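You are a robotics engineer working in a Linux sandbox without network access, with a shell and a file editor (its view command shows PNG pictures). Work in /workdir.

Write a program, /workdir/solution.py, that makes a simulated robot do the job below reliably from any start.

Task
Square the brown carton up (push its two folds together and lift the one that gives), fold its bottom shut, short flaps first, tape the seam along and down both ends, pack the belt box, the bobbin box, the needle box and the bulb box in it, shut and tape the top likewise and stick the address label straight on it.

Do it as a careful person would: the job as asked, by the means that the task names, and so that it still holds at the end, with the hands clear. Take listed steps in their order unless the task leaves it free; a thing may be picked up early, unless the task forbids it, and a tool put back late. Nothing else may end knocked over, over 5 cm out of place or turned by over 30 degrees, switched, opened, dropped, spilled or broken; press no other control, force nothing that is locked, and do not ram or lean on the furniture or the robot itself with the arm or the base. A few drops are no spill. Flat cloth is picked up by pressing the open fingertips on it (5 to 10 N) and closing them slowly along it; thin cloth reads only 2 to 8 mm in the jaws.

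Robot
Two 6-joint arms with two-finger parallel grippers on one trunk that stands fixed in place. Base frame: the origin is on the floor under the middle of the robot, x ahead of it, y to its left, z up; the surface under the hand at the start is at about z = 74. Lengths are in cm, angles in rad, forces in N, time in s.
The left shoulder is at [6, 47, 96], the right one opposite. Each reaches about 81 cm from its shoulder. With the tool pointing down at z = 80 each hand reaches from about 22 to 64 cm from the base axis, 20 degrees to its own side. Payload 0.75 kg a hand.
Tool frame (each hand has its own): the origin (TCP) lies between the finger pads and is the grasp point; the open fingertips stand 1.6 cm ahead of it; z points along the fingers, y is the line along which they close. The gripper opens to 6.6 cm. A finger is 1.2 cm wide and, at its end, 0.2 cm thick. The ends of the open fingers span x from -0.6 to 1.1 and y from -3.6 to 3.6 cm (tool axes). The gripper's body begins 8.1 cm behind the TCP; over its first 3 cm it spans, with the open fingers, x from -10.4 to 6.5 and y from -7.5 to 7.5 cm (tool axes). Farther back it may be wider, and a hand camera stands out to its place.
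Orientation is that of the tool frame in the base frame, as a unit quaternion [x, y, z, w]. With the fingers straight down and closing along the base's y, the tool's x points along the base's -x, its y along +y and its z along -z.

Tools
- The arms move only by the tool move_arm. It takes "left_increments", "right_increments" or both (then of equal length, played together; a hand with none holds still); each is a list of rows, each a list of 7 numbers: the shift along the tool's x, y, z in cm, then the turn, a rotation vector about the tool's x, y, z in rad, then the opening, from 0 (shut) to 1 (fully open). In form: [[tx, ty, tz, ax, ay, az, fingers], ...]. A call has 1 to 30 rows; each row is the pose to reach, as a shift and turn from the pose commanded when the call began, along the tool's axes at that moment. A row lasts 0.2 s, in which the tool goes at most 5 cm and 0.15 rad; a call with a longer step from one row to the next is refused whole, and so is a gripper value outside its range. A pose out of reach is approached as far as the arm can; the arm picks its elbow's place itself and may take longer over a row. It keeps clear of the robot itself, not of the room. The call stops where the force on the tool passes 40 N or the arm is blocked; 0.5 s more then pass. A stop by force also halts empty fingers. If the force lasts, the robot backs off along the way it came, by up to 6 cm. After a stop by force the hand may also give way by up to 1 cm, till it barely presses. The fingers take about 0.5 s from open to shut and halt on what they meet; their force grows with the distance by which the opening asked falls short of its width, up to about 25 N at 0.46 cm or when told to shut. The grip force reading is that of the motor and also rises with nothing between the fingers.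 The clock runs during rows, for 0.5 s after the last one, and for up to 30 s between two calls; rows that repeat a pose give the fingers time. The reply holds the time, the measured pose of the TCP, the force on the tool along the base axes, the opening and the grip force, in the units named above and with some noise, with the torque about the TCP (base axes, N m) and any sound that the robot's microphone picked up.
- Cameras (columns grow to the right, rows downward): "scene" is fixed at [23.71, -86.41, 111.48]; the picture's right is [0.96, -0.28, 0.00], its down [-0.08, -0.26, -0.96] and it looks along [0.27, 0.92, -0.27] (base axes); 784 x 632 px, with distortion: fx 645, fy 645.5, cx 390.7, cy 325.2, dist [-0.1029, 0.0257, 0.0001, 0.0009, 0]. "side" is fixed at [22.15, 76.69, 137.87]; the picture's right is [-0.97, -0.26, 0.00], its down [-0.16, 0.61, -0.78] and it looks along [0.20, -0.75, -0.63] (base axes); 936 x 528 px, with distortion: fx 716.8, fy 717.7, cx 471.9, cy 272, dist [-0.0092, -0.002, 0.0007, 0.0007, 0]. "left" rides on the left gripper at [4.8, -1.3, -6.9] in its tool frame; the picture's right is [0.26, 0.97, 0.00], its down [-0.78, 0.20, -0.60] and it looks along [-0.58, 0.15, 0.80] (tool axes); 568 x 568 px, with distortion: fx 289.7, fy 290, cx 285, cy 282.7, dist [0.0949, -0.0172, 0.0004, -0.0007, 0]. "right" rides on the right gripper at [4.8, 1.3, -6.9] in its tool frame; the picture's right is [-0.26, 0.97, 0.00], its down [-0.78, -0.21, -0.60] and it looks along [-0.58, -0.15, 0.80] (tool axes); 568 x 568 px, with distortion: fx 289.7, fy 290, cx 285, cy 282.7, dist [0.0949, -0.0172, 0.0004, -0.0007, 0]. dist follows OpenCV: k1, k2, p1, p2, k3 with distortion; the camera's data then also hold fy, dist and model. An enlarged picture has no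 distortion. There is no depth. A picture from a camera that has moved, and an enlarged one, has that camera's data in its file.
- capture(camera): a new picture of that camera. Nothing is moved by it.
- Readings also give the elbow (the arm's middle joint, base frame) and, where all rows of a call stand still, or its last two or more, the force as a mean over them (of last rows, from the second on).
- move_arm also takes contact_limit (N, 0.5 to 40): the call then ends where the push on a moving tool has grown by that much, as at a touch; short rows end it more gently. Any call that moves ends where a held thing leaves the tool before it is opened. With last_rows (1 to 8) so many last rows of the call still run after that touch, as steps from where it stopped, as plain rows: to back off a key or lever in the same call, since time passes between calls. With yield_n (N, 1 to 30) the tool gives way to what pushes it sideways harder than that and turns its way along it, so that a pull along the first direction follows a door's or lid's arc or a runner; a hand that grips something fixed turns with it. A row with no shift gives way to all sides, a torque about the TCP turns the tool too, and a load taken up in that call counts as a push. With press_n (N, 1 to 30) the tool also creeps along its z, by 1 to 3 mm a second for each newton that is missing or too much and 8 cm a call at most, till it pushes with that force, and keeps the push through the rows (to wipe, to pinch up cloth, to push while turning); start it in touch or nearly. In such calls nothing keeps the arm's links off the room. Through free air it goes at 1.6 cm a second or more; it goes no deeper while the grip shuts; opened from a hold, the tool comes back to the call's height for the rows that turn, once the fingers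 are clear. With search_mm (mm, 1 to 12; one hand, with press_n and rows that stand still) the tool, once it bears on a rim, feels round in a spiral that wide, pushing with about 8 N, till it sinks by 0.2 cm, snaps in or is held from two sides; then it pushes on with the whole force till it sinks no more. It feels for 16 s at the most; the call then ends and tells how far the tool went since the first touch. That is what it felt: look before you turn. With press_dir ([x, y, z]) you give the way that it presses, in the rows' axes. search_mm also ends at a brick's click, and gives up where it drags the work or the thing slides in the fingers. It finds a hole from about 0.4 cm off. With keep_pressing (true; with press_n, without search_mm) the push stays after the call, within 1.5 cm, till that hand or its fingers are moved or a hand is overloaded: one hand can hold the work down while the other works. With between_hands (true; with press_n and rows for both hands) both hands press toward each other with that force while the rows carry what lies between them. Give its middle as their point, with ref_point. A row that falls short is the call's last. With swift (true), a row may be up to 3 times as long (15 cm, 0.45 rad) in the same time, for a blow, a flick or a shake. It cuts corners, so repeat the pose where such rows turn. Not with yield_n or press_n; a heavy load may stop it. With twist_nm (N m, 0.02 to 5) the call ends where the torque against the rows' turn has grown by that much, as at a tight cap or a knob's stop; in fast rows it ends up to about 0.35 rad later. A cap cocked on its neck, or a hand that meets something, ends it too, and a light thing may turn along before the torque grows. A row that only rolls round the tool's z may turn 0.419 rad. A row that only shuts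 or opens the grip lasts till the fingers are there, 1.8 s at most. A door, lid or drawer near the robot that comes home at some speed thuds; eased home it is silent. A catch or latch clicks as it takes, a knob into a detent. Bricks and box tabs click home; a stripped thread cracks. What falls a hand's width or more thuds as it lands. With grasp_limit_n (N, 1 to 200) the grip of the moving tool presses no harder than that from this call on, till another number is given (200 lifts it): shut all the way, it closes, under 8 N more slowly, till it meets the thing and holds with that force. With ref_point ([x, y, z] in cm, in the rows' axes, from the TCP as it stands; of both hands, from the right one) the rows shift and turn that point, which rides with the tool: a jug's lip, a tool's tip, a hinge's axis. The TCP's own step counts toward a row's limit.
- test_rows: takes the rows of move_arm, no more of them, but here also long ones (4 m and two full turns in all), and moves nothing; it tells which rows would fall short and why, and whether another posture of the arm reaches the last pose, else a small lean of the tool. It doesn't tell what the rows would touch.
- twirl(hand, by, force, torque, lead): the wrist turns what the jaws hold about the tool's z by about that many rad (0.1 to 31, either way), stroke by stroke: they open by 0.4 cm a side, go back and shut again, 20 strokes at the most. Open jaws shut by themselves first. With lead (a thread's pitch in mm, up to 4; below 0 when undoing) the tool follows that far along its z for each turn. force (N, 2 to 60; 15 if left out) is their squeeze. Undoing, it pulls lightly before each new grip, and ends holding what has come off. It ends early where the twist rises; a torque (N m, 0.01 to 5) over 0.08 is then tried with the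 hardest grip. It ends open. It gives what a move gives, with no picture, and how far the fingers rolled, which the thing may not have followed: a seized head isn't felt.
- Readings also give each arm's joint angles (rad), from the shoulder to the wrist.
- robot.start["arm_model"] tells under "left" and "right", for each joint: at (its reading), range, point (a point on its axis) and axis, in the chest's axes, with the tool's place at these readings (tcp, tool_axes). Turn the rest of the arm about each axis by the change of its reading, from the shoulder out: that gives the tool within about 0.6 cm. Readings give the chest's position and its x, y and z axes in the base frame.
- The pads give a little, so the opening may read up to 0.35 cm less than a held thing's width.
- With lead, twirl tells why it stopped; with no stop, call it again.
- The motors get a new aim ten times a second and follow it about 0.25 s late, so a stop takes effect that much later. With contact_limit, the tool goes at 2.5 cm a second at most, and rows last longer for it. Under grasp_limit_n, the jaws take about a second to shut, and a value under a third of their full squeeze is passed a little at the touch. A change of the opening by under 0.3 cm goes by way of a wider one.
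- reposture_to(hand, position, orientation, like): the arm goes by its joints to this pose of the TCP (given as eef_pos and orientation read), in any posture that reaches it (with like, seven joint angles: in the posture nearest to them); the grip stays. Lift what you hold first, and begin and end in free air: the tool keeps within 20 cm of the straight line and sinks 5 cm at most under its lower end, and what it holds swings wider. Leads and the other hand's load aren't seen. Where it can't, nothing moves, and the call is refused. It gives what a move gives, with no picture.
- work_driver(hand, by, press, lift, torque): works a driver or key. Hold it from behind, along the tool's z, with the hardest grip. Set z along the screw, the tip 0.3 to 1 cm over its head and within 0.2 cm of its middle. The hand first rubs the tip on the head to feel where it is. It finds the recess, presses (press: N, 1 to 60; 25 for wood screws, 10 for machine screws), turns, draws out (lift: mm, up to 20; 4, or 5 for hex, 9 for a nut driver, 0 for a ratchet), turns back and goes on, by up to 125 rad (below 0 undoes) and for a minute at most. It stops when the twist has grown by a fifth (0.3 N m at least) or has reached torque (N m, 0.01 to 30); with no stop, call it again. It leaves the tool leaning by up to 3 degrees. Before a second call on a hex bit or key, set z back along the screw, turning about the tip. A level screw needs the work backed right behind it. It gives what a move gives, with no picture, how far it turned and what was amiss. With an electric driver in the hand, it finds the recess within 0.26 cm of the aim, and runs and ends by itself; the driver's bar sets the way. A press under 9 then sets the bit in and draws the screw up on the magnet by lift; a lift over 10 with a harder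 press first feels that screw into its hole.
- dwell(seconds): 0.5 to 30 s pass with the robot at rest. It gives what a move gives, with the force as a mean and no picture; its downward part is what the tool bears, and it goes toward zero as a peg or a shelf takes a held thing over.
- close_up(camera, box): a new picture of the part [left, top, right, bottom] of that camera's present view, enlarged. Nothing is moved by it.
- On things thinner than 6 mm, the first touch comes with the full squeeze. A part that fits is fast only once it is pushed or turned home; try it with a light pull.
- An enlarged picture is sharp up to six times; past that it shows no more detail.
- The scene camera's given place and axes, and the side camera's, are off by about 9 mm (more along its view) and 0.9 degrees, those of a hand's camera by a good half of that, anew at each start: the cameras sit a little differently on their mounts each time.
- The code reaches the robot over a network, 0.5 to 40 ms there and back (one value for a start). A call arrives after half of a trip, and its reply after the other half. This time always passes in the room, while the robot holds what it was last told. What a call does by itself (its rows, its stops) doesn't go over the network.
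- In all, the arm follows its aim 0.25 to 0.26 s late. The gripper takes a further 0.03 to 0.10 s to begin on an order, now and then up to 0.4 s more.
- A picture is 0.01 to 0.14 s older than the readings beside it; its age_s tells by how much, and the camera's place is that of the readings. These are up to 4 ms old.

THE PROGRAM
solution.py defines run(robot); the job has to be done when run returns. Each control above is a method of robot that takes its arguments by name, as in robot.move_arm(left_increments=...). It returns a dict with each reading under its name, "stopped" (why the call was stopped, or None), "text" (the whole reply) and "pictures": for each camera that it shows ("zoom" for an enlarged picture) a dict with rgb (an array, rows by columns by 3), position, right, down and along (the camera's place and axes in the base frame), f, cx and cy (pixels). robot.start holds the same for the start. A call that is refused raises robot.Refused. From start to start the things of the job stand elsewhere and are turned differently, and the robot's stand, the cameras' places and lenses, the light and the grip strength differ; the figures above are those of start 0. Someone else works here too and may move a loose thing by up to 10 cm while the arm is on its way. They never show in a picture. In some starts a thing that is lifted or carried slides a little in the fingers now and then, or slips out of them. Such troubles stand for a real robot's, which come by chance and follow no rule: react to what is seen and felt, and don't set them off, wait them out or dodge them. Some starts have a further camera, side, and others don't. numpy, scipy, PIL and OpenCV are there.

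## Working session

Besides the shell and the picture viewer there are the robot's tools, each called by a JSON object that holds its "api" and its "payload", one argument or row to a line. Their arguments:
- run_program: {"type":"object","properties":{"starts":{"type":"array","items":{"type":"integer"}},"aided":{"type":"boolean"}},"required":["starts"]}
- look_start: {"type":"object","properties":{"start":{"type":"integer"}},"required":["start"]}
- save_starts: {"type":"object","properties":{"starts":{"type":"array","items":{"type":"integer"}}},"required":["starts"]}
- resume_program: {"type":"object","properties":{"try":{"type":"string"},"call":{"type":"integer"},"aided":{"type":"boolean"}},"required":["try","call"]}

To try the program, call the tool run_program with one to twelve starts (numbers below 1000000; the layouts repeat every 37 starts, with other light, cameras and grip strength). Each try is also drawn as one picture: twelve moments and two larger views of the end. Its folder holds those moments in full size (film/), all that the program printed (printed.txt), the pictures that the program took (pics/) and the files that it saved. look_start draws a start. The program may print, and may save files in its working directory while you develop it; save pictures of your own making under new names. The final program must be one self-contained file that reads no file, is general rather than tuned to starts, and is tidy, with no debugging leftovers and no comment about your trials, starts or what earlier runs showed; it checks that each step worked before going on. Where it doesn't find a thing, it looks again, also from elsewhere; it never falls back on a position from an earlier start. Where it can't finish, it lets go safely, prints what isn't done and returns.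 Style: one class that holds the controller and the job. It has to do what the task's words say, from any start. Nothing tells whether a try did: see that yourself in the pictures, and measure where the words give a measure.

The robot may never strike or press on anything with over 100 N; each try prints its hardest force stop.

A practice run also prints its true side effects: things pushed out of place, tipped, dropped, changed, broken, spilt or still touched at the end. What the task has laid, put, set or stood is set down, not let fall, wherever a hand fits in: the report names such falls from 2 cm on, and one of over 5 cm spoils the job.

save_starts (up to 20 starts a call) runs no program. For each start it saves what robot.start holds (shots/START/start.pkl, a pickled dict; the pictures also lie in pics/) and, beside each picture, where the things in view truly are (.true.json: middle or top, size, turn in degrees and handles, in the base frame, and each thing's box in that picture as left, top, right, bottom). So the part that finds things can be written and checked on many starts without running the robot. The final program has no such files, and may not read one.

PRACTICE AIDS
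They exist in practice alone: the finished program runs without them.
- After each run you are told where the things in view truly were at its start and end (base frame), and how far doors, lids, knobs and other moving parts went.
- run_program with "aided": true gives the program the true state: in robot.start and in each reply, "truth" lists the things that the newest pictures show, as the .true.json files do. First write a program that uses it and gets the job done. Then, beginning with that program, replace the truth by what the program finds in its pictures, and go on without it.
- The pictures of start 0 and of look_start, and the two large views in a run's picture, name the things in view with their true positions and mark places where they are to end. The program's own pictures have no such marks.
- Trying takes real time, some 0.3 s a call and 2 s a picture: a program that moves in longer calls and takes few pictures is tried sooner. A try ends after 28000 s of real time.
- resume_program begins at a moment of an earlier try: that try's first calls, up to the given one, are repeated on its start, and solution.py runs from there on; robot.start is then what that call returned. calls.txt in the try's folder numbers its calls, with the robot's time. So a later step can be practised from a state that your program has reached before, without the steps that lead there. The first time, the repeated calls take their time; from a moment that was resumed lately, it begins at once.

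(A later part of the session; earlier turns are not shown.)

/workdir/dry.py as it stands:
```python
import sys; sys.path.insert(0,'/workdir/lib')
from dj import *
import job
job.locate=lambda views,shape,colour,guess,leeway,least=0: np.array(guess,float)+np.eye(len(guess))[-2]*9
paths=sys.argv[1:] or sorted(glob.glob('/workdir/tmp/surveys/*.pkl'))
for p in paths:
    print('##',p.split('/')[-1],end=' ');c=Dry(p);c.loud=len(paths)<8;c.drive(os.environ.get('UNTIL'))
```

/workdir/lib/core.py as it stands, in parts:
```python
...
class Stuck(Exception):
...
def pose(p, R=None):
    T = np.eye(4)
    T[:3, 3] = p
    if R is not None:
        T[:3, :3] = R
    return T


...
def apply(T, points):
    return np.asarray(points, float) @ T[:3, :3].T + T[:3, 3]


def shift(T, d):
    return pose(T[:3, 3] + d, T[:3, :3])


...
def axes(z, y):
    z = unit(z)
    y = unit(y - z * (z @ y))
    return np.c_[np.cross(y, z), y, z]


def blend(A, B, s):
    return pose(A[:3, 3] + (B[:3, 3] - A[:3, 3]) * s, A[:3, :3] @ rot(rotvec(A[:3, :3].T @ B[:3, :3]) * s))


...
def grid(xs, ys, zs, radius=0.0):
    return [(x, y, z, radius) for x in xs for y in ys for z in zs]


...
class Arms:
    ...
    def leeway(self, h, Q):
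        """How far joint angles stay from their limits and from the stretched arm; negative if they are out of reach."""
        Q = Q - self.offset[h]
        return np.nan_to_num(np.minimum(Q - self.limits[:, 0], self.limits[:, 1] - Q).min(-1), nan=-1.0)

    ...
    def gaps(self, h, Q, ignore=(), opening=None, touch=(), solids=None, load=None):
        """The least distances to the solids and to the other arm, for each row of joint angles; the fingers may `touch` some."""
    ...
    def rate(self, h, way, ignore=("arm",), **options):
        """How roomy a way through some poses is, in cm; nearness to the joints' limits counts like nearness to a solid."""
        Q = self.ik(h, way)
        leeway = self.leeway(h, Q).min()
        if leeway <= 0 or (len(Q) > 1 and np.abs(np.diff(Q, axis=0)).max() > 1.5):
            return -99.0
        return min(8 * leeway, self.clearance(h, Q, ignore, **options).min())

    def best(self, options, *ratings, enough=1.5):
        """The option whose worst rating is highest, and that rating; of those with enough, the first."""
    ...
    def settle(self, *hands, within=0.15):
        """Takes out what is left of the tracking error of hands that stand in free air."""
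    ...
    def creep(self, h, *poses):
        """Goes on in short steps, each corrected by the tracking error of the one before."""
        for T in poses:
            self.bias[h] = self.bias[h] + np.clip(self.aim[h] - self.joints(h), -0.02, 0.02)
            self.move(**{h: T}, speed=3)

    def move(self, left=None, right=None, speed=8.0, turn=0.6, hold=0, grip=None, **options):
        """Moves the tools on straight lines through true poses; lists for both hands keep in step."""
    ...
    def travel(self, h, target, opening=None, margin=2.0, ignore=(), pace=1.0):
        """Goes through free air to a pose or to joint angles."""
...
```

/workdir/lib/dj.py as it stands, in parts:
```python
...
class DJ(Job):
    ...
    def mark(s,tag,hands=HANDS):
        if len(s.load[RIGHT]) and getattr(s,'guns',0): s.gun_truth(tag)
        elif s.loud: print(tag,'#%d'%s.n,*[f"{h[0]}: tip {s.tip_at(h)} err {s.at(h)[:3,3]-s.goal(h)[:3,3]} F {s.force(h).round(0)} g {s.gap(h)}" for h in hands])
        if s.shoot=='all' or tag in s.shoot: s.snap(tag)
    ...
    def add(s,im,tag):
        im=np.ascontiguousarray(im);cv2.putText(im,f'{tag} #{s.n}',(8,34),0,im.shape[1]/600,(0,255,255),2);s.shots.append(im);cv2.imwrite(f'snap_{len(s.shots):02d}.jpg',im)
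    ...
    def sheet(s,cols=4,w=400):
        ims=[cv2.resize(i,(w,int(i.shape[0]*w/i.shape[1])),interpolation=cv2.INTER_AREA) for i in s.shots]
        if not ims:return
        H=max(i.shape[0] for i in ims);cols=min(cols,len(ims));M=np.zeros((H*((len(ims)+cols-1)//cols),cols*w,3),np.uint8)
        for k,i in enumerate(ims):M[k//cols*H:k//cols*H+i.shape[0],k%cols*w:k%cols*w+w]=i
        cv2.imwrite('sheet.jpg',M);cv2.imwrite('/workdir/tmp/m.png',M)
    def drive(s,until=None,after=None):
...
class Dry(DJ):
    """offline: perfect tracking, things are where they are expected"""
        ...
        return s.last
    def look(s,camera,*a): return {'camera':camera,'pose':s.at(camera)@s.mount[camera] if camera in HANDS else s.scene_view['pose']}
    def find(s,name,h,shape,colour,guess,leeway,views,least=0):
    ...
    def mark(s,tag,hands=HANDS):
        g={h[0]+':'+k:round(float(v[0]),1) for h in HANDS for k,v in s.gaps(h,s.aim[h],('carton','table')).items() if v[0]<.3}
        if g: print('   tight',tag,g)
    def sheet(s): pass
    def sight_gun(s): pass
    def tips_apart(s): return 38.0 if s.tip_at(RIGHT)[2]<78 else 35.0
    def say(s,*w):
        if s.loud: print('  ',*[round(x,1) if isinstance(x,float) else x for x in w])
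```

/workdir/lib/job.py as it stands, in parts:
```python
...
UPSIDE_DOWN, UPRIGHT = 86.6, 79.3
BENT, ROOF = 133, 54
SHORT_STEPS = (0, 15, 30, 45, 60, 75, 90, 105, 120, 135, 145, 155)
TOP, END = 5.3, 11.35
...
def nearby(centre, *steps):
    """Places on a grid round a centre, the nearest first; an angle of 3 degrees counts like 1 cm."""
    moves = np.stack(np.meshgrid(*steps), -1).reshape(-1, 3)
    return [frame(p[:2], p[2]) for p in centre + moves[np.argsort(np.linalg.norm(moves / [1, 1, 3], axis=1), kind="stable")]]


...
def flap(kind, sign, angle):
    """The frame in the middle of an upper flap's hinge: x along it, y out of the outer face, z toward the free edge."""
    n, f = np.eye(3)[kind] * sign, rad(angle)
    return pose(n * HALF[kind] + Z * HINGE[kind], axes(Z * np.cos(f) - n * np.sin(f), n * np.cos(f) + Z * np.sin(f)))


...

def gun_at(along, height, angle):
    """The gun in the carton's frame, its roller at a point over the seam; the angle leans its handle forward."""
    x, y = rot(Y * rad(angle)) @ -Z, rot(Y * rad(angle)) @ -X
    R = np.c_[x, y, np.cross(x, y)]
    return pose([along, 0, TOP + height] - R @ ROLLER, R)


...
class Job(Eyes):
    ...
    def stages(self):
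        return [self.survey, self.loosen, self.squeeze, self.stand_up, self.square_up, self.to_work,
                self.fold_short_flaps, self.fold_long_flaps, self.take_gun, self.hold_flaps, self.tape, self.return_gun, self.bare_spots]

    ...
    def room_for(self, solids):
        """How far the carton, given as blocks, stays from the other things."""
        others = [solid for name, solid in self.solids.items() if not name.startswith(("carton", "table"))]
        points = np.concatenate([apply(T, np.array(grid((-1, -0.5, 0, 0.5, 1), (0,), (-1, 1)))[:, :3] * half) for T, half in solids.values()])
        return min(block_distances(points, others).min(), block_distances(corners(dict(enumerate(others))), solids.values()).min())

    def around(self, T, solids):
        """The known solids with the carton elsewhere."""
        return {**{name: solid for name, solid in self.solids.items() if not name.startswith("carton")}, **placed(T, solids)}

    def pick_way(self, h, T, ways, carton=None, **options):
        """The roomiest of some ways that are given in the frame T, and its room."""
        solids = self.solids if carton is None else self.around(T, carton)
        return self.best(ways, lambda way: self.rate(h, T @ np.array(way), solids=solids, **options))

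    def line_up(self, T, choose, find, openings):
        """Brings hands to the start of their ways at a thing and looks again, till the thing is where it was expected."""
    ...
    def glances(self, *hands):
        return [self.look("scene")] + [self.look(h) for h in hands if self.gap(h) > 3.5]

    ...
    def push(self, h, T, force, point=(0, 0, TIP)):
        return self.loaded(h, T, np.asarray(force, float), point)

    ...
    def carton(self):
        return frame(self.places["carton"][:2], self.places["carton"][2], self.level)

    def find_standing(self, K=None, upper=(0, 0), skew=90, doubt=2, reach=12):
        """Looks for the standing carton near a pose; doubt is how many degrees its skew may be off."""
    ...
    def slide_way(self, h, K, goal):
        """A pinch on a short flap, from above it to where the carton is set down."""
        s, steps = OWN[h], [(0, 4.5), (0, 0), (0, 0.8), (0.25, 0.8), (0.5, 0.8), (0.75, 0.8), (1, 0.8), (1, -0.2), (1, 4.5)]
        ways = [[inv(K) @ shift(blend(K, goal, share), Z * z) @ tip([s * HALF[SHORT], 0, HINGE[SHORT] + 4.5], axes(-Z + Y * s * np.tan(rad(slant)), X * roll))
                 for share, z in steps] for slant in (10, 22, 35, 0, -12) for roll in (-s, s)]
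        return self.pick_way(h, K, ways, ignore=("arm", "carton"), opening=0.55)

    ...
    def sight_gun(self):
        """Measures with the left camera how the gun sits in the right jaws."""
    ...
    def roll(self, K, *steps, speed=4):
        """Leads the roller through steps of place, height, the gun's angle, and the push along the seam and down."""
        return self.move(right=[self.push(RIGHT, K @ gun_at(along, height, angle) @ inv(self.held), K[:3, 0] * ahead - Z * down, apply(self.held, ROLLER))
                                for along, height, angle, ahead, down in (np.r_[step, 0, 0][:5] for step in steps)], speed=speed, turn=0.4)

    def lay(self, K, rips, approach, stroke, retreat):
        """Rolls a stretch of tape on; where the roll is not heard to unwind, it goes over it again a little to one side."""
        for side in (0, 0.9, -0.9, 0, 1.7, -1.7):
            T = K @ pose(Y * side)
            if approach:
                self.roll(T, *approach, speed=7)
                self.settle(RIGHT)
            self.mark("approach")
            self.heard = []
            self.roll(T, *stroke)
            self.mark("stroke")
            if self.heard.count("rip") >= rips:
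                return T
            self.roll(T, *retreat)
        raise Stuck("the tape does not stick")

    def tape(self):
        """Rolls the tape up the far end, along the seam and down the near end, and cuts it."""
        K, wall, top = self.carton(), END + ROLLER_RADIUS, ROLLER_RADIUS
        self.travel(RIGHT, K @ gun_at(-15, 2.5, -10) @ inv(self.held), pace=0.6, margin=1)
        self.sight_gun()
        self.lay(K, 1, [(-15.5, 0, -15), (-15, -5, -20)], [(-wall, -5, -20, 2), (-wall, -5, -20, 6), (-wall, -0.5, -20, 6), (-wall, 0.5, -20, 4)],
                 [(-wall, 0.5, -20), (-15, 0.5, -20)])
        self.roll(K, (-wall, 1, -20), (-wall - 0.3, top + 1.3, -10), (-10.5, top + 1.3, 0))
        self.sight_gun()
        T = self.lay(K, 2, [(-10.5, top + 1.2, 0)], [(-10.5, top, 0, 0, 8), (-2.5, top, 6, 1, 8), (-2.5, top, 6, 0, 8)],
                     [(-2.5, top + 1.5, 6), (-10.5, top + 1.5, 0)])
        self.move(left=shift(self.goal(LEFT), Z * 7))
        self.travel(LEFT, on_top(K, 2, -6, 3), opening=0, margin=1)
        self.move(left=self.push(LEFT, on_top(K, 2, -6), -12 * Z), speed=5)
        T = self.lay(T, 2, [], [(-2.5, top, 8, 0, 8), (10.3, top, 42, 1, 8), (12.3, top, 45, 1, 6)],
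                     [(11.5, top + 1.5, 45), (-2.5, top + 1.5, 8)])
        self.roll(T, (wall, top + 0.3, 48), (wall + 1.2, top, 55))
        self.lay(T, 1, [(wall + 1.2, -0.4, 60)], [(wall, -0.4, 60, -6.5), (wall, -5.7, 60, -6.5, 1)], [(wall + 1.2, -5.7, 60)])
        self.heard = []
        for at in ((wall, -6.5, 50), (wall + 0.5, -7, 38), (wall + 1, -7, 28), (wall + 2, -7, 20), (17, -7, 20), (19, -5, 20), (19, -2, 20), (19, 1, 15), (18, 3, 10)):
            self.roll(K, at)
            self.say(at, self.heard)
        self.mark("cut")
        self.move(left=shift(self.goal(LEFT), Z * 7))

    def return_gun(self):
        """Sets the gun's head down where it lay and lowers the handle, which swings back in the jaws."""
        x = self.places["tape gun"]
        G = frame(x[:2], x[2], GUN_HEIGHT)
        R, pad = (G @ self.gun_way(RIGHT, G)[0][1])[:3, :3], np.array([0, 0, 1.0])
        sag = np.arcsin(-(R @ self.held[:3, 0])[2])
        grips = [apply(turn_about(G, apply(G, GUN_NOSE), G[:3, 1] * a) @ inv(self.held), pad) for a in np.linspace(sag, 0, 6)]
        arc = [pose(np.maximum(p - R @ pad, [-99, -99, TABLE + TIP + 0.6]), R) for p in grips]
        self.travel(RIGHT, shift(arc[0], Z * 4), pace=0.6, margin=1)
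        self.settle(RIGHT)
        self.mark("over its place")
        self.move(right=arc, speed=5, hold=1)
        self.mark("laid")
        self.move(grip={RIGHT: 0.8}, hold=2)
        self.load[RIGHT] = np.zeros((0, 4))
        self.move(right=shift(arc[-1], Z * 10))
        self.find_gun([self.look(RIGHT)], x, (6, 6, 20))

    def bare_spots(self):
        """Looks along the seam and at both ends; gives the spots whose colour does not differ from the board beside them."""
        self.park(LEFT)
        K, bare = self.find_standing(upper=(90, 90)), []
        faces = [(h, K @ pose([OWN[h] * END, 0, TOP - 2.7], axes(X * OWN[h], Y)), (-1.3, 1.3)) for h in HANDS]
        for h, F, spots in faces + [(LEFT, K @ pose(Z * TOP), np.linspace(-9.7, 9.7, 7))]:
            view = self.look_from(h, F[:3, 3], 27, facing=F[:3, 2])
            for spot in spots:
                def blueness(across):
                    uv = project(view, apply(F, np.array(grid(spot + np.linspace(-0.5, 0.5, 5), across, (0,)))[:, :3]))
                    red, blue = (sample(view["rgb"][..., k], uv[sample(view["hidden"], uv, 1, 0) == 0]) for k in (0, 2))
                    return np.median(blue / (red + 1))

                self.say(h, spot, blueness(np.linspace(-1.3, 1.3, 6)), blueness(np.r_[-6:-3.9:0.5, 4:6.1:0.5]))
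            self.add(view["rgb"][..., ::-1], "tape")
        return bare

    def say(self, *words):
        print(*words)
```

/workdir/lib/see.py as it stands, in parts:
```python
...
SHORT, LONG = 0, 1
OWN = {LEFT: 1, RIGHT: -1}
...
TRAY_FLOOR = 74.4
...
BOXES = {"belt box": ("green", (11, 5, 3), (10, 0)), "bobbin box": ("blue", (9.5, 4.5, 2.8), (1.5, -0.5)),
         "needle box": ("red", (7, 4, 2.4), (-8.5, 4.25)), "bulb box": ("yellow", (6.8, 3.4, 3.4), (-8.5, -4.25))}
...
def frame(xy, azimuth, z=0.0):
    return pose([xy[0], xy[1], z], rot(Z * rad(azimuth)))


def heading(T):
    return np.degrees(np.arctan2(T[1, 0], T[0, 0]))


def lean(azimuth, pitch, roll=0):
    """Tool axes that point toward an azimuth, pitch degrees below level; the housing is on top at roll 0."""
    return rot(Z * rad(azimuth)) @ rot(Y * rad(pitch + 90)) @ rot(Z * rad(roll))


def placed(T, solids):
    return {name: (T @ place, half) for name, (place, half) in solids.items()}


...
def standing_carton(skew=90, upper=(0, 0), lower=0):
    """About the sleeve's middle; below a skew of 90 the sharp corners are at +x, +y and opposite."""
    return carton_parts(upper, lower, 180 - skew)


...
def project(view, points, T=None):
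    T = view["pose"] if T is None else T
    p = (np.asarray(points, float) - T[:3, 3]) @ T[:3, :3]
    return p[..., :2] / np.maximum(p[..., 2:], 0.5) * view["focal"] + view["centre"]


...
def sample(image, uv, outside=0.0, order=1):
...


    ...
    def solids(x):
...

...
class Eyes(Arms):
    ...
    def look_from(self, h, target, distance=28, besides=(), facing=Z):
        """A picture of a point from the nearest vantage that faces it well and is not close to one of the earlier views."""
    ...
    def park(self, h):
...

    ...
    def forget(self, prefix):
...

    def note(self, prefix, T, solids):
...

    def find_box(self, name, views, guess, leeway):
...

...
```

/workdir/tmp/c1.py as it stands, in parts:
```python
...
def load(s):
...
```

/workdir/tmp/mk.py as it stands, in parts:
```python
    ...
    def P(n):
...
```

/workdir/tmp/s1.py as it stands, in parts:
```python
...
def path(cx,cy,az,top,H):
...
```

{"api": "resume_program", "payload": {
  "try": "082_start3",
  "call": 231,
  "aided": true
}}

```text
start 3: the program ran to its end; ended at 515 s after 72 calls; force stops 0; side effects: none; picture: runs/083_start3/film.png
truly, at the start (base frame, cm): brown carton middle [49.9, 3.3, 74.2], turned -92.0 degrees; belt box middle [59.5, 30.8, 75.9], turned -90.0 degrees; brown carton inside top [45.4, 3.5, 81.8], turned -92.0 degrees; bobbin box middle [51.0, 30.7, 75.8], turned -95.0 degrees; needle box middle [41.2, 35.8, 75.6], turned -4.0 degrees; bulb box middle [40.8, 27.3, 76.1], turned 1.0 degrees; address label middle [71.2, -20.6, 81.5], turned -88.0 degrees; brown carton back bottom flap middle [40.6, -11.4, 75.1], turned to 0.0 degrees (shut 90.0, open 0.0); brown carton right bottom flap middle [40.9, -14.9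, 74.4], turned to -0.0 degrees (shut 90.0, open 0.0); brown carton front bottom flap middle [41.0, 3.6, 74.2], turned to 0.0 degrees (shut 90.0, open 0.0); brown carton back wall middle [49.5, -11.6, 75.1], turned to 178.0 degrees (shut 90.0, open 0.0); brown carton left bottom flap middle [41.5, 7.1, 74.8], turned to 0.0 degrees (shut 90.0, open 0.0); brown carton right wall middle [49.4, -15.2, 74.4], turned to 2.0 degrees (shut 90.0, open 0.0); brown carton left wall middle [50.0, 6.8, 74.8], turned to 2.0 degrees (shut 90.0, open 0.0); brown carton back top flap middle [58.3, -11.9, 75.1], turned to 0.0 degrees (shut 90.0, open 0.0); brown carton right top flap middle [57.8, -15.4, 74.4], turned to -0.0 degrees (shut 90.0, open 0.0)
truly, at the end (base frame, cm): brown carton middle [35.8, -13.8, 86.6], turned -36.0 degrees; belt box middle [59.5, 30.8, 75.9], turned -90.0 degrees; brown carton inside top [40.3, -7.6, 91.1], turned -36.0 degrees; bobbin box middle [51.0, 30.7, 75.8], turned -95.0 degrees; needle box middle [41.2, 35.8, 75.6], turned -4.0 degrees; bulb box middle [40.8, 27.3, 76.1], turned 1.0 degrees; address label middle [71.2, -20.6, 81.5], turned -88.0 degrees; brown carton left bottom flap middle [34.4, -3.3, 91.1], turned to 93.5 degrees (shut 90.0, open 0.0); brown carton back bottom flap middle [42.8, -4.6, 91.7], turned to 90.6 degrees (shut 90.0, open 0.0); brown carton front bottom flap middle [38.0, -10.7, 91.7], turned to 90.5 degrees (shut 90.0, open 0.0); brown carton left wall middle [31.4, -1.0, 86.6], turned to 88.9 degrees (shut 90.0, open 0.0); brown carton back wall middle [45.1, -1.5, 86.6], turned to 91.1 degrees (shut 90.0, open 0.0); brown carton right bottom flap middle [46.4, -12.0, 90.9], turned to 95.9 degrees (shut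 90.0, open 0.0); brown carton right wall middle [49.4, -14.3, 86.6], turned to 88.9 degrees (shut 90.0, open 0.0); brown carton left top flap middle [31.3, -1.0, 78.2], turned to -1.2 degrees (shut 90.0, open 0.0); brown carton right top flap middle [49.4, -14.3, 78.2], turned to -0.6 degrees (shut 90.0, open 0.0)
truly, parts that move: brown carton back bottom flap turns from 90 (shut) to 0 (open) degrees: 0 at the start, 0 to 90.6 on the way, 90.6 at the end; brown carton right bottom flap turns from 90 (shut) to 0 (open) degrees: -0 at the start, -0 to 96 on the way, 95.9 at the end; brown carton front bottom flap turns from 90 (shut) to 0 (open) degrees: 0 at the start, 0 to 90.6 on the way, 90.5 at the end; brown carton back wall turns from 90 (shut) to 0 (open) degrees: 178 at the start, 91.1 to 178 on the way, 91.1 at the end; brown carton left bottom flap turns from 90 (shut) to 0 (open) degrees: 0 at the start, 0 to 94.9 on the way, 93.5 at the end; brown carton right wall turns from 90 (shut) to 0 (open) degrees: 2 at the start, 2 to 88.9 on the way, 88.9 at the end; brown carton left wall turns from 90 (shut) to 0 (open) degrees: 2 at the start, 2 to 88.9 on the way, 88.9 at the end; brown carton back top flap turns from 90 (shut) to 0 (open) degrees: 0 at the start, 0 to 2.4 on the way, 1.7 at the end
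resume /workdir/runs/082_start3/hold_flaps.pkl 0.1
   gun [-0.3  0.  -0.4  0.1 -5.4 -1.2] [[227, 264], [13, 16]]
approach #239 roller est [-15.1  -0.   -5.1] true [-15.2   0.2  -5.3] axis [1.7 1. ] b -20 K [-0.1 -0.8] 1 g 2.17
   ! 240 ['heard: rip']
stroke   #242 roller est [-11.3   0.1   1.2] true [-12.9   0.1   0.1] axis [1.4 0.1] b -16 K [-0.1 -0.8] 1 g 2.28
   gun [-0.   0.  -0.2  1.5 -6.9 -0.1] [[188, 223], [2, 9]]
approach #250 roller est [-10.8   0.    1.9] true [-11.1   0.2   1.7] axis [1. 0.] b 1 K [-0.2 -0.8] 1 g 2.18
   ! 251 ['heard: rip, rip, rip']
stroke   #253 roller est [-3.2  0.1  1.6] true [-3.3  0.6  1.5] axis [ 0.8 -0. ] b 7 K [-0.1 -0.9] 1 g 2.17
approach #257 roller est [-2.7  0.   1.5] true [-3.3  0.6  1.4] axis [ 0.4 -0. ] b 6 K [ 0.4 -1. ] 1 g 2.17
   ! 258 ['heard: rip, rip']
   ! 259 ['heard: rip, rip, rip']
stroke   #260 roller est [14.5  0.6 -0.6] true [13.9  1.1 -0.9] axis [-0.1  2. ] b 42 K [ 0.4 -1. ] 1 g 2.17
approach #266 roller est [13.6 -0.  -0.4] true [13.   0.3 -0.8] axis [0.4 1. ] b 58 K [ 0.4 -1. ] 1 g 2.16
   ! 267 ['heard: rip, rip']
stroke   #268 roller est [11.9  0.1 -5. ] true [12.3  0.6 -6.5] axis [1.3 1.1] b 54 K [ 0.4 -1. ] 1 g 2.29
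   (12.549999999999999, -6.5, 50) []
   (13.049999999999999, -7, 38) []
   (13.549999999999999, -7, 28) []
   (14.549999999999999, -7, 20) []
   (17, -7, 20) []
   (19, -5, 20) []
   (19, -2, 20) []
   ! 276 ['heard: snap']
   (19, 1, 15) ['snap']
   (18, 3, 10) ['snap']
cut      #278 roller est [17.7 -0.   3.6] true [18.3  0.4  3.2] axis [-0.1 -0.1] b 6 K [ 0.4 -1. ] 1 g 2.24
   T cut [35.8, -13.7, 86.6]y-36.0t90 bbf:91 btf:2 fbf:90 lbf:94 rbf:96 rw:89
== tape #280 t479
over its place #286 roller est [-46.2   5.  -10.5] true [-47.1   6.2 -10.5] axis [-32.2  33.8] b 26 K [ 0.4 -1. ] 1 g 2.22
laid     #288 roller est [-40.5  10.6 -29.3] true [-45.4   6.3 -15. ] axis [-2.9 57.1] b 82 K [ 0.4 -1. ] 1 g 2.17
== return_gun #292 t503
   standing [ 40.   -8.8 144.5  90.7  90.   89.2  90.   90. ]
   left -1.3 0.12669396 0.47831705
   left 1.3 0.1335839 0.45742744
   right -1.3 0.3756417 0.5657782
   right 1.3 0.36224914 0.57241905
   left -9.7 0.2596185 0.60890913
   left -6.47 0.2559514 0.6092739
   left -3.23 0.25236762 0.616092
   left 0.0 0.25582248 0.62146974
   left 3.23 0.2664212 0.6253369
   left 6.47 0.29456705 0.6309649
   left 9.7 0.36582637 0.63413155
== bare_spots #303 t515
real 275s
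```

View /workdir/tmp/m.png

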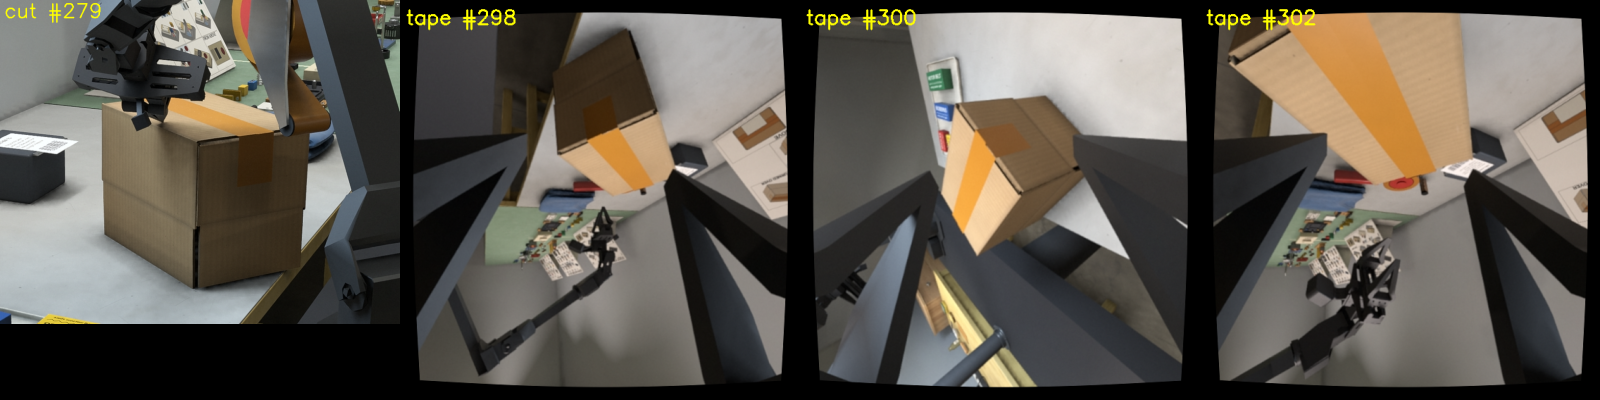

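```bash
cd /workdir
cat > tmp/h3.py <<'E'
import sys; sys.path.insert(0,'/workdir/lib')
from dj import *
np.set_printoptions(precision=0)
for p in sorted(glob.glob('tmp/surveys/*.pkl')):
    c=Dry(p);P=c.places;T=c.solids['tray'][0]
    print(p[-6:-4],'c',P['carton'][:3].astype(int),'tray',T[:2,3].astype(int),int(heading(T)),'belt',P['belt box'].astype(int),'ndl',P['needle box'].astype(int),'gun',P['tape gun'].astype(int),'lab',P['address label'].astype(int))
E
python tmp/h3.py; cat tmp/mk.py
```

```text
00 c [46  1  3] tray [42 26] 4 belt [ 52  27 -84] ndl [33 30  2] gun [ 50 -41 -11] lab [ 67 -27 -11]
01 c [43 -1 -2] tray [40 22] 0 belt [ 50  22 -88] ndl [32 27 -2] gun [ 45 -42  -8] lab [ 68 -31   7]
02 c [ 45 -12   0] tray [41 18] 10 belt [ 51  20 -77] ndl [32 20  9] gun [ 44 -55   7] lab [ 67 -37  13]
03 c [49  3 -2] tray [49 31] -2 belt [ 59  30 -90] ndl [41 35 -4] gun [ 46 -39   7] lab [ 71 -20   2]
04 c [44 -8 -1] tray [44 17] 9 belt [ 54  18 -79] ndl [35 20  7] gun [ 51 -50  11] lab [ 69 -35  -9]
05 c [40  0 11] tray [39 24] -1 belt [ 49  24 -89] ndl [30 29 -3] gun [ 45 -41   0] lab [ 61 -27   0]
06 c [43  4  9] tray [42 34] -7 belt [ 52  33 -95] ndl [34 39 -9] gun [ 45 -38  -3] lab [ 66 -21 -20]
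07 c [43 -7 15] tray [43 17] 1 belt [ 53  17 -87] ndl [35 21 -1] gun [ 47 -48   6] lab [ 67 -35   7]
08 c [41 -3  0] tray [41 26] -8 belt [ 51  25 -96] ndl [ 34  32 -10] gun [ 41 -44  -4] lab [ 66 -27   3]
09 c [44 -8  6] tray [44 14] 0 belt [ 54  14 -88] ndl [36 18 -2] gun [ 50 -51   2] lab [ 65 -36   8]
10 c [41 -8  0] tray [43 24] 10 belt [ 53  26 -77] ndl [34 26  9] gun [ 48 -51   7] lab [ 66 -30   3]
11 c [43  0  0] tray [41 26] -6 belt [ 51  25 -94] ndl [33 31 -8] gun [ 41 -41   2] lab [ 64 -25  -8]
12 c [42  3 -2] tray [41 31] 1 belt [ 51  31 -87] ndl [33 35 -1] gun [ 41 -38  -7] lab [ 64 -21   5]
13 c [39  4  0] tray [41 27] -1 belt [ 51  27 -89] ndl [33 31 -3] gun [ 45 -37   7] lab [ 64 -25   7]
14 c [45  0  2] tray [43 25] 0 belt [ 53  25 -88] ndl [34 29 -2] gun [ 51 -43   4] lab [ 67 -27  10]
15 c [46 -6 -1] tray [45 29] 173 belt [35 30 85] ndl [ 53  24 171] gun [ 50 -47  -3] lab [ 65 -32   2]
16 c [37 -2  0] tray [39 23] 13 belt [ 49  25 -75] ndl [30 25 11] gun [ 40 -45  -9] lab [ 61 -31   9]
17 c [48 -5  4] tray [45 23] -1 belt [ 55  23 -89] ndl [37 27 -3] gun [ 54 -49   1] lab [ 73 -31  -9]
18 c [40 11  5] tray [37 35] 4 belt [ 47  36 -84] ndl [28 39  2] gun [ 41 -30  -5] lab [ 58 -15   4]
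19 c [43 -9  8] tray [41 18] 0 belt [ 51  18 -88] ndl [33 22 -2] gun [ 44 -50  -5] lab [ 65 -36  -2]
20 c [ 44  -8 -15] tray [43 17] 2 belt [ 53  17 -86] ndl [35 21  0] gun [ 43 -51  -9] lab [ 67 -35  -1]
21 c [48  8  1] tray [49 37] 0 belt [ 59  37 -88] ndl [40 41 -2] gun [ 53 -33   5] lab [ 69 -16   3]
22 c [47 -1 -6] tray [46 26] -3 belt [ 56  25 -91] ndl [38 30 -5] gun [ 47 -45  -9] lab [ 69 -26  11]
23 c [45  6 10] tray [40 33] -1 belt [ 50  33 -89] ndl [32 38 -3] gun [ 50 -35  -8] lab [ 67 -20  -8]
24 c [43 -1  8] tray [43 26] -2 belt [ 53  26 -90] ndl [35 31 -4] gun [ 43 -43   1] lab [ 64 -26   9]
25 c [43 -5  8] tray [44 21] -3 belt [ 54  20 -91] ndl [36 25 -5] gun [ 41 -49  -6] lab [ 63 -30  -1]
26 c [48 -2  7] tray [46 22] -8 belt [ 56  21 -96] ndl [ 38  28 -10] gun [ 50 -45 -10] lab [ 72 -30   3]
27 c [37 -3 -5] tray [37 20] 1 belt [ 47  20 -86] ndl [29 24  0] gun [ 41 -46  -9] lab [ 58 -30   6]
28 c [44  0  4] tray [40 28] -1 belt [ 50  28 -89] ndl [31 33 -3] gun [ 50 -41   6] lab [ 66 -26   4]
29 c [39  0  8] tray [39 26] 7 belt [ 49  27 -81] ndl [30 29  5] gun [ 35 -43   0] lab [ 61 -26 -12]
30 c [ 44 -12  -1] tray [42 17] 3 belt [ 52  17 -85] ndl [33 20  1] gun [ 42 -55  -9] lab [ 66 -35  -2]
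31 c [48  4  7] tray [48 30] 1 belt [ 58  30 -87] ndl [39 34 -1] gun [ 54 -39   4] lab [ 72 -21   0]
32 c [43 -1 -3] tray [41 24] -1 belt [ 51  24 -89] ndl [33 29 -3] gun [ 41 -43  -2] lab [ 65 -25  -9]
33 c [39  5 -9] tray [37 31] 2 belt [ 47  32 -86] ndl [29 35  0] gun [ 40 -37   9] lab [ 58 -21   5]
34 c [43 -2  3] tray [43 26] -9 belt [ 53  25 -97] ndl [ 35  32 -11] gun [ 39 -43  -6] lab [ 66 -27   7]
35 c [44  6 -5] tray [41 31] 0 belt [ 51  31 -88] ndl [33 35 -2] gun [ 44 -35  10] lab [ 62 -19   0]
36 c [44 -8  1] tray [43 19] -6 belt [ 53  17 -95] ndl [35 24 -9] gun [ 42 -51   9] lab [ 65 -38  -2]
import sys;sys.path.insert(0,'/workdir/lib')
from dj import *
L=pickle.load(open('/workdir/tmp/layouts.pkl','rb'))
for st in range(37):
    d=L[st];start=pickle.load(open(f'/workdir/shots/{st}/start.pkl','rb'))
    c=Dry('/workdir/runs/067_start3/survey.pkl')
    def P(n):
        t=d[n];return np.r_[(t.get('centre') or t.get('top'))[:2],t['yaw']]
    x,y,a=P('brown carton')+[0,0,90];c.places['carton']=np.r_[x,y,a,FLAT]
    g=np.array([x,y-42,0])+np.random.default_rng(st).uniform([-4,-2,-12],[8,1,12])
    c.places['tape gun']=g;c.note('gun',frame(g[:2],g[2],GUN_HEIGHT),GUN_SOLIDS)
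    l=P('address label')+[0,0,90];c.places['address label']=l;c.note("feeder", frame(l[:2], l[2]), {**FEEDER, "feeder's label": LABEL_SHAPE["label"]})
    for n in BOXES:
        b=P(n);c.places[n]=b;c.note(n,frame(b[:2],b[2]),box_shape(n))
    if 'order tray' in d: t=P('order tray')+[0,0,90]
    else:
        v=c.places['belt box'][:2]-(c.places['needle box'][:2]+c.places['bulb box'][:2])/2;t=np.r_[c.places['belt box'][:2]-unit(v)*10,np.degrees(np.arctan2(v[1],v[0]))]
    c.solids['tray']=block([*t[:2],TABLE],[30.5,20.5,2.6],rot(Z*rad(t[2])))
    c.solids["card"] = block([x + 34, y + 6, TABLE], [32, 44, 56]);c.note("carton", frame((x, y), a), lying_carton())
    0 and print(st,'carton',np.r_[x,y,a],'gun',g,'label',l,'tray',t)
    pickle.dump({k:v for k,v in c.__dict__.items() if k not in('robot','shots','last','truth')},open(f'/workdir/tmp/surveys/{st:02d}.pkl','wb'))
```

```bash
cd /workdir; python - <<'E'
s=open('lib/job.py').read()
a=s.index('        self.heard = []\n        for at in ((wall, -6.5, 50)');b=s.index('    def return_gun')
s=s[:a]+'''        self.heard = []
        self.roll(K, (wall, -6, 50), (wall + 2, -6.5, 30), (18, -5, 22), speed=6)
        for at in ((19, 1, 15), (19, 5, 10), (22, 5, 10)):
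            if "snap" not in self.heard:
                self.roll(K, at, speed=6)
        self.mark("cut")
        self.move(left=shift(self.goal(LEFT), Z * 7))

'''+s[b:]
s=s.replace("(12.3, top, 45, 1, 6)]","(11.8, top, 45, 1, 6)]")
a=s.index('    def bare_spots');b=s.index('    def say(self')
s=s[:a]+'''    def is_taped(self):
        """Looks at both ends and along the seam: everywhere the colour must differ from that of the board beside it."""
        def blueness(view, F, along, across):
            uv = project(view, apply(F, np.array(grid(along + np.linspace(-0.5, 0.5, 5), across, (0,)))[:, :3]))
            red, _, blue = view["rgb"][tuple(uv[sample(view["hidden"], uv, 1, 0) == 0].round().astype(int).T[::-1])].T
            return np.median(blue / (red + 1.0)) if len(red) > 10 else np.nan

        self.park(LEFT)
        K = self.find_standing(upper=(90, 90))
        faces = [(h, K @ pose([OWN[h] * END, 0, TOP - 2.7], axes(X * OWN[h], Y)), (-1.3, 1.3)) for h in (RIGHT, LEFT)]
        for h, F, bare in faces + [(LEFT, K @ pose(Z * TOP), np.linspace(-9.7, 9.7, 7))]:
            views = []
            while len(bare):
                if len(views) == 3:
                    return False
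                views.append(self.look_from(h, apply(F, [np.mean(bare), 0, 0]), 29, views, F[:3, 2]))
                bare = [spot for spot in bare if not abs(blueness(views[-1], F, spot, np.linspace(-1.3, 1.3, 6))
                                                         - blueness(views[-1], F, spot, np.r_[-6:-3.9:0.5, 4:6.1:0.5])) > 0.08]
        return True

    # ---- turning over and packing

    def turning_way(self, K, goal, height, sense):
        """The carton's poses from upside down to upright, each with the angle turned so far."""
        high = frame([np.clip(goal[0, 3], 35.5, 40), goal[1, 3]], 180, height)
        steps = ([(K, 0)] + [(blend(shift(K, Z * 3), high, s), 0) for s in (0, 0.33, 0.67)] + [(high, a) for a in range(0, 181, 15)]
                 + [(blend(high, shift(goal, Z * 3), s), 180) for s in (0.5, 1)] + [(shift(goal, -Z * 0.3), 180)])
        return [(T @ pose(np.zeros(3), rot(Y * rad(a * sense))), a) for T, a in steps]

    def clasp_way(self, h, steps):
        """From beside a long wall to it and along with the carton."""
        ways = [[on_wall(h, *steps[0], slant, 2.5)] + [on_wall(h, T, a, slant) for T, a in steps] + [on_wall(h, *steps[-1], slant, 2.5)]
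                for slant in (0, 12, 24, 34)]
        return self.pick_way(h, np.eye(4), ways, ignore=("arm", "carton"), opening=float(h == LEFT))

    def packing_place(self):
        """Where the left hand can reach both the boxes and the inside of the upright carton."""
        places = [shift(T, Z * UPRIGHT) for T in nearby([36, -2, 185], np.arange(-6, 5, 2), np.arange(-10, 11, 2), np.arange(-20, 31, 10))]
        spread = standing_carton(90, (0, SPREAD), 90)
        goal, room = self.best(places, lambda K: self.room_for(placed(K, spread)) - 0.5,
                               *[lambda K, name=name: self.box_ways(name, K, spread)[1] + 0.3 for name in BOXES],
                               *[lambda K, h=h: min(self.slide_way(h, K, K)[1], self.spread_way(h, K)[1]) for h in HANDS], enough=1.0)
        self.say("pack at", goal[:2, 3], heading(goal), room)
        return goal

    def turn_over(self):
        """Lifts the carton between the open left and the shut right fingers and turns it upright."""
        goal, parts = self.packing_place(), standing_carton(90, (90, 90))

        def steps(K):
            return self.best([self.turning_way(K, goal, height, sense) for height in (94, 97) for sense in (1, -1)],
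                             lambda way: min(self.room_for(placed(T, parts)) for T, a in way[1:]) - 0.5,
                             *[lambda way, h=h: self.clasp_way(h, way)[1] for h in HANDS])[0]

        def press(poses, force):
            self.move(**{h: [self.push(h, ways[h][i + 1], way[i][0][:3, 1] * OWN[h] * force) for i in poses] for h in HANDS}, hold=1)

        K, ways = self.line_up(self.carton(), lambda h, K: self.in_frame(K, *self.clasp_way(h, steps(K))),
                               lambda: self.find_standing(upper=(90, 90)), {LEFT: 1.0, RIGHT: 0.0})
        way = steps(K)
        ways = {h: self.clasp_way(h, way)[0] for h in HANDS}
        press([0], 0)
        press([0], 8)
        self.mark("clasped")
        press(range(1, len(way)), 8)
        self.mark("turned")
        press([len(way) - 1], 0)
        self.move(**{h: [ways[h][-1], shift(ways[h][-1], Z * 3)] for h in HANDS})
        self.level, self.feet = UPRIGHT, 90
        self.find_standing(goal)

    def in_frame(self, T, way, room):
        return list(inv(T) @ np.array(way)), room

    def spread_way(self, h, K):
        steps = [(25, 4), (25, 0), (0, 0), (-25, 0), (-50, 0), (-75, 0), (-45, 0), (-15, 0), (-10, 6)]
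        ways = [[tip(apply(flap(LONG, -OWN[h], angle), [0, -0.5, 5.5]) + Z * z, lean(90 * OWN[h] + turn, pitch)) for angle, z in steps]
                for pitch in (55, 62) for turn in (0, 15, -15)]
        return self.pick_way(h, K, ways, ignore=("arm", "carton"), opening=0)

    def spread_flaps(self):
        """Bends both long flaps outward to make room for the hand."""
        for attempt in range(3):
            K, ways = self.line_up(self.carton(), self.spread_way, self.find_standing, {LEFT: 0.7, RIGHT: 0.7})
            ways = {h: list(K @ np.array(way)) for h, way in ways.items()}
            self.move(**{h: ways[h][0] for h in HANDS}, grip={LEFT: 0, RIGHT: 0}, hold=1)
            self.move(**{h: ways[h][1:6] for h in HANDS}, hold=10)
            self.mark("spread")
            self.move(**{h: ways[h][6:] for h in HANDS})
            self.note("carton", K, standing_carton(90, (0, SPREAD), 90))
            self.park(RIGHT)
            self.move(grip={LEFT: 1.0})
            self.find_standing(upper=(0, SPREAD))
            if self.places["carton"][[5, 7]].max() < SPREAD + 10:
                return
        raise Stuck("the carton's flaps do not stay spread")

    def box_ways(self, name, K, carton=None):
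        """The way down to a box and the way down to its slot in the carton, with the same grip."""
        (length, width, height), (slot, floor), x = BOXES[name][1], SLOTS[name], self.places[name]
        B = frame(x[:2], x[2], TRAY_FLOOR + height / 2)
        solids = self.solids if carton is None else self.around(K, carton)
        seat = pose([slot, 0, floor + height / 2 - UPRIGHT], rot(-Y * rad(7) * np.sign(slot)) @ rot(Z * np.pi / 2))

        def ways(offset, side, pitch, turn):
            grip = tip([offset, 0, height / 2 - 1.4], lean(0, pitch))
            return ([shift(B @ frame((0, 0), turn) @ grip, Z * z) for z in (6, 3, 0)],
                    [K @ shift(seat @ grip, [0, side, z]) for z in np.linspace(TABLE + 19.5 - floor, 0, 7)], grip)

        options = [ways(offset, side, pitch, turn) for offset in (0, 0.8, 1.6) for side in (0, 0.6, 1.2) for pitch in (76, 70, 64) for turn in (0, 180)]
        return self.best(options, lambda o: self.rate(LEFT, o[0], ("arm", name), opening=(width + 1.6) / FULL_GAP, touch=("tray", "table"), solids=solids),
                         lambda o: self.rate(LEFT, o[1], ("arm", *BOXES), opening=(width + 0.8) / FULL_GAP, solids=solids), enough=0.9)

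    def pack_box(self, name):
        length, width, height = BOXES[name][1]

        def find():
            return self.find_box(name, self.glances(LEFT), self.places[name], (12, 12, 30))

        def choose(h, B):
            (pick, place, grip), room = self.box_ways(name, self.carton())
            return self.in_frame(B, pick, room)

        x = self.places[name]
        B, ways = self.line_up(frame(x[:2], x[2], TRAY_FLOOR + height / 2), choose, find, {LEFT: 1.0})
        (pick, place, grip), room = self.box_ways(name, self.carton())
        self.say(name, "room", room, self.places[name])
        self.move(left=pick[:2], grip={LEFT: min((width + 1.6) / FULL_GAP, 1)})
        self.creep(LEFT, blend(pick[1], pick[2], 0.6), pick[2])
        self.move(grip={LEFT: 0}, hold=4, grasp_limit_n=14)
        self.mark("gripped", [LEFT])
        self.forget(name)
        self.load[LEFT] = np.c_[apply(inv(grip), np.outer((-1, 0, 1), X * (length - width) / 2)), np.full(3, width / 2 + 0.3)]
        self.move(left=pick[0])
        self.travel(LEFT, place[0], margin=1.5)
        self.settle(LEFT)
        self.move(left=place[1:-1])
        self.creep(LEFT, blend(place[-2], place[-1], 0.6))
        self.move(left=self.push(LEFT, place[-1], -2 * Z), speed=3, hold=1)
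        self.mark("down", [LEFT])
        self.move(grip={LEFT: (width + 0.8) / FULL_GAP}, hold=2)
        self.load[LEFT] = np.zeros((0, 4))
        self.move(left=place[-2::-1], speed=12)
        self.move(grip={LEFT: 1.0})
        self.add(self.look(LEFT)["rgb"][..., ::-1], name)
        self.say(self.truth.get(name))

    def pack(self):
        for name in BOXES:
            self.pack_box(name)

'''+s[b:]
s=s.replace("self.return_gun, self.bare_spots]","self.return_gun, self.is_taped,\n                self.turn_over, self.spread_flaps, self.pack]")
s=s.replace('''def gun_at(''','''def on_wall(h, T, turned, slant, gap=0.0):
    """The fingertips at the middle of a long wall while the carton turns over; the left ones turn with it."""
    point = np.array([0, -OWN[h] * (8.2 + gap), -0.8])
    if h == LEFT:
        pitch = rad(36) * np.cos(rad(turned))
        return T @ tip(point, rot(Y * rad(slant)) @ axes(Y * np.cos(pitch) - Z * np.sin(pitch), X))
    facing = np.degrees(np.arctan2(-T[1, 1], -T[0, 1]))
    return tip(apply(T, point), lean(90 + (facing - 90) * (0.25 + slant / 60), 35))


def gun_at(''')
s=s.replace("BENT, ROOF = 133, 54\n",'''BENT, ROOF, SPREAD = 133, 54, -35
# where each box lies along the carton, and on what height
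SLOTS = {"belt box": (-3.1, 74.7), "bobbin box": (2.85, 74.7), "needle box": (-2.2, 77.7), "bulb box": (2.0, 77.5)}
''')
open('lib/job.py','w').write(s)
s=open('lib/dj.py').read()
s=s.replace("    def sight_gun(s): pass\n","    def sight_gun(s): pass\n    def is_taped(s): s.park(LEFT);return True\n    def add(s,*a): pass\n")
s=s.replace("return {'camera':camera,'pose'","return {'rgb':np.zeros((2,2,3)),'camera':camera,'pose'")
open('lib/dj.py','w').write(s)
E
time python dry.py runs/083_start3/bare_spots.pkl
```

```text
## bare_spots.pkl    pack at [36. -2.] -175.0 0.8
   standing [ 40.   -8.8 144.5  90.   90.   90.   90.   90. ]
   standing [  36.   -2. -175.   90.    0.    0.    0.    0.]
   standing [  36.   -2. -175.   90.    0.    0.    0.    0.]
   standing [  36.   -2. -175.   90.    0.  -35.    0.  -35.]
   belt box room 0.5 [59.4 30.2 89.7]
   tight gripped {'l:belt box': -1.3}
   None
   bobbin box room 0.9 [50.8 30.3 84.8]
   tight gripped {'l:tray': 0.3, 'l:bobbin box': -1.1}
   None
   needle box room 0.9 [41.  35.2 -5.1]
   tight gripped {'l:tray': -0.0, 'l:needle box': -1.0}
   None
   bulb box room 0.9 [40.6 27.1  4.4]
   tight gripped {'l:bulb box': -1.5}
   None
real 33s
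real	0m33.506s
user	0m32.073s
sys	0m1.433s
```

```bash
cd /workdir; sed -i 's/self.box_ways(name, K, spread)\[1\] + 0.3 for/self.box_ways(name, K, spread)[1] + 0.55 for/' lib/job.py; cat > solution.py <<'E'
import sys; sys.path.insert(0,'/workdir/lib')
from dj import *
def run(robot):
    c=DJ(robot);c.guns=0;c.shoot=('clasped','turned','spread','down');c.drive('pack');c.sheet()
E
cat > tmp/h4.py <<'E'
import sys; sys.path.insert(0,'/workdir/lib')
from dj import *
np.set_printoptions(precision=2)
c=Dry('runs/083_start3/bare_spots.pkl');K=frame((36,-2),185,UPRIGHT);sp=standing_carton(90,(0,SPREAD),90)
for n in BOXES:
    (pick,place,grip),room=c.box_ways(n,K,sp);print(n,room,grip[:3,3],np.degrees(np.arccos(-grip[2,2])),(inv(K)@place[-1])[:3,3])
    for w in(pick,place):
        Q=c.ik(LEFT,w);print('  ',c.leeway(LEFT,Q).min().round(2),{k:v.min().round(2) for k,v in c.gaps(LEFT,Q,('arm',),opening=.85,solids=c.around(K,sp)).items() if v.min()<1.5})
E
python tmp/h4.py
```

```text
belt box 0.4618597076922697 [1.21 0.   1.65] 14.000000000000027 [-2.9   1.21 -1.46]
   0.1 {'card': np.float64(0.46), 'belt box': np.float64(0.3), 'tray': np.float64(0.55)}
   0.22 {'carton flap 1': np.float64(0.77), 'carton foot 1': np.float64(1.41), 'carton flap 2': np.float64(1.45), 'carton wall 3': np.float64(0.59), 'carton flap 3': np.float64(0.59)}
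bobbin box 0.8826942462078369 [1.05 0.   1.5 ] 20.000000000000046 [ 2.67  2.25 -1.71]
   0.35 {'bobbin box': np.float64(0.55), 'tray': np.float64(0.29)}
   0.25 {'carton foot 0': np.float64(1.46), 'carton flap 1': np.float64(1.27), 'carton foot 1': np.float64(1.16), 'carton wall 3': np.float64(0.88), 'carton flap 3': np.float64(1.01)}
needle box 0.9 [0.41 0.   1.35] 14.000000000000027 [-2.04  1.01  0.94]
   0.13 {'table': np.float64(1.25), 'needle box': np.float64(0.8), 'tray': np.float64(-0.05)}
   0.28 {'carton wall 3': np.float64(1.02), 'carton flap 3': np.float64(1.0)}
bulb box 0.9 [-0.39  0.    1.85] 14.000000000000027 [1.77 0.81 1.74]
   0.29 {'bulb box': np.float64(1.1), 'tray': np.float64(0.95)}
   0.28 {'carton wall 3': np.float64(1.47), 'carton flap 3': np.float64(1.27)}
```

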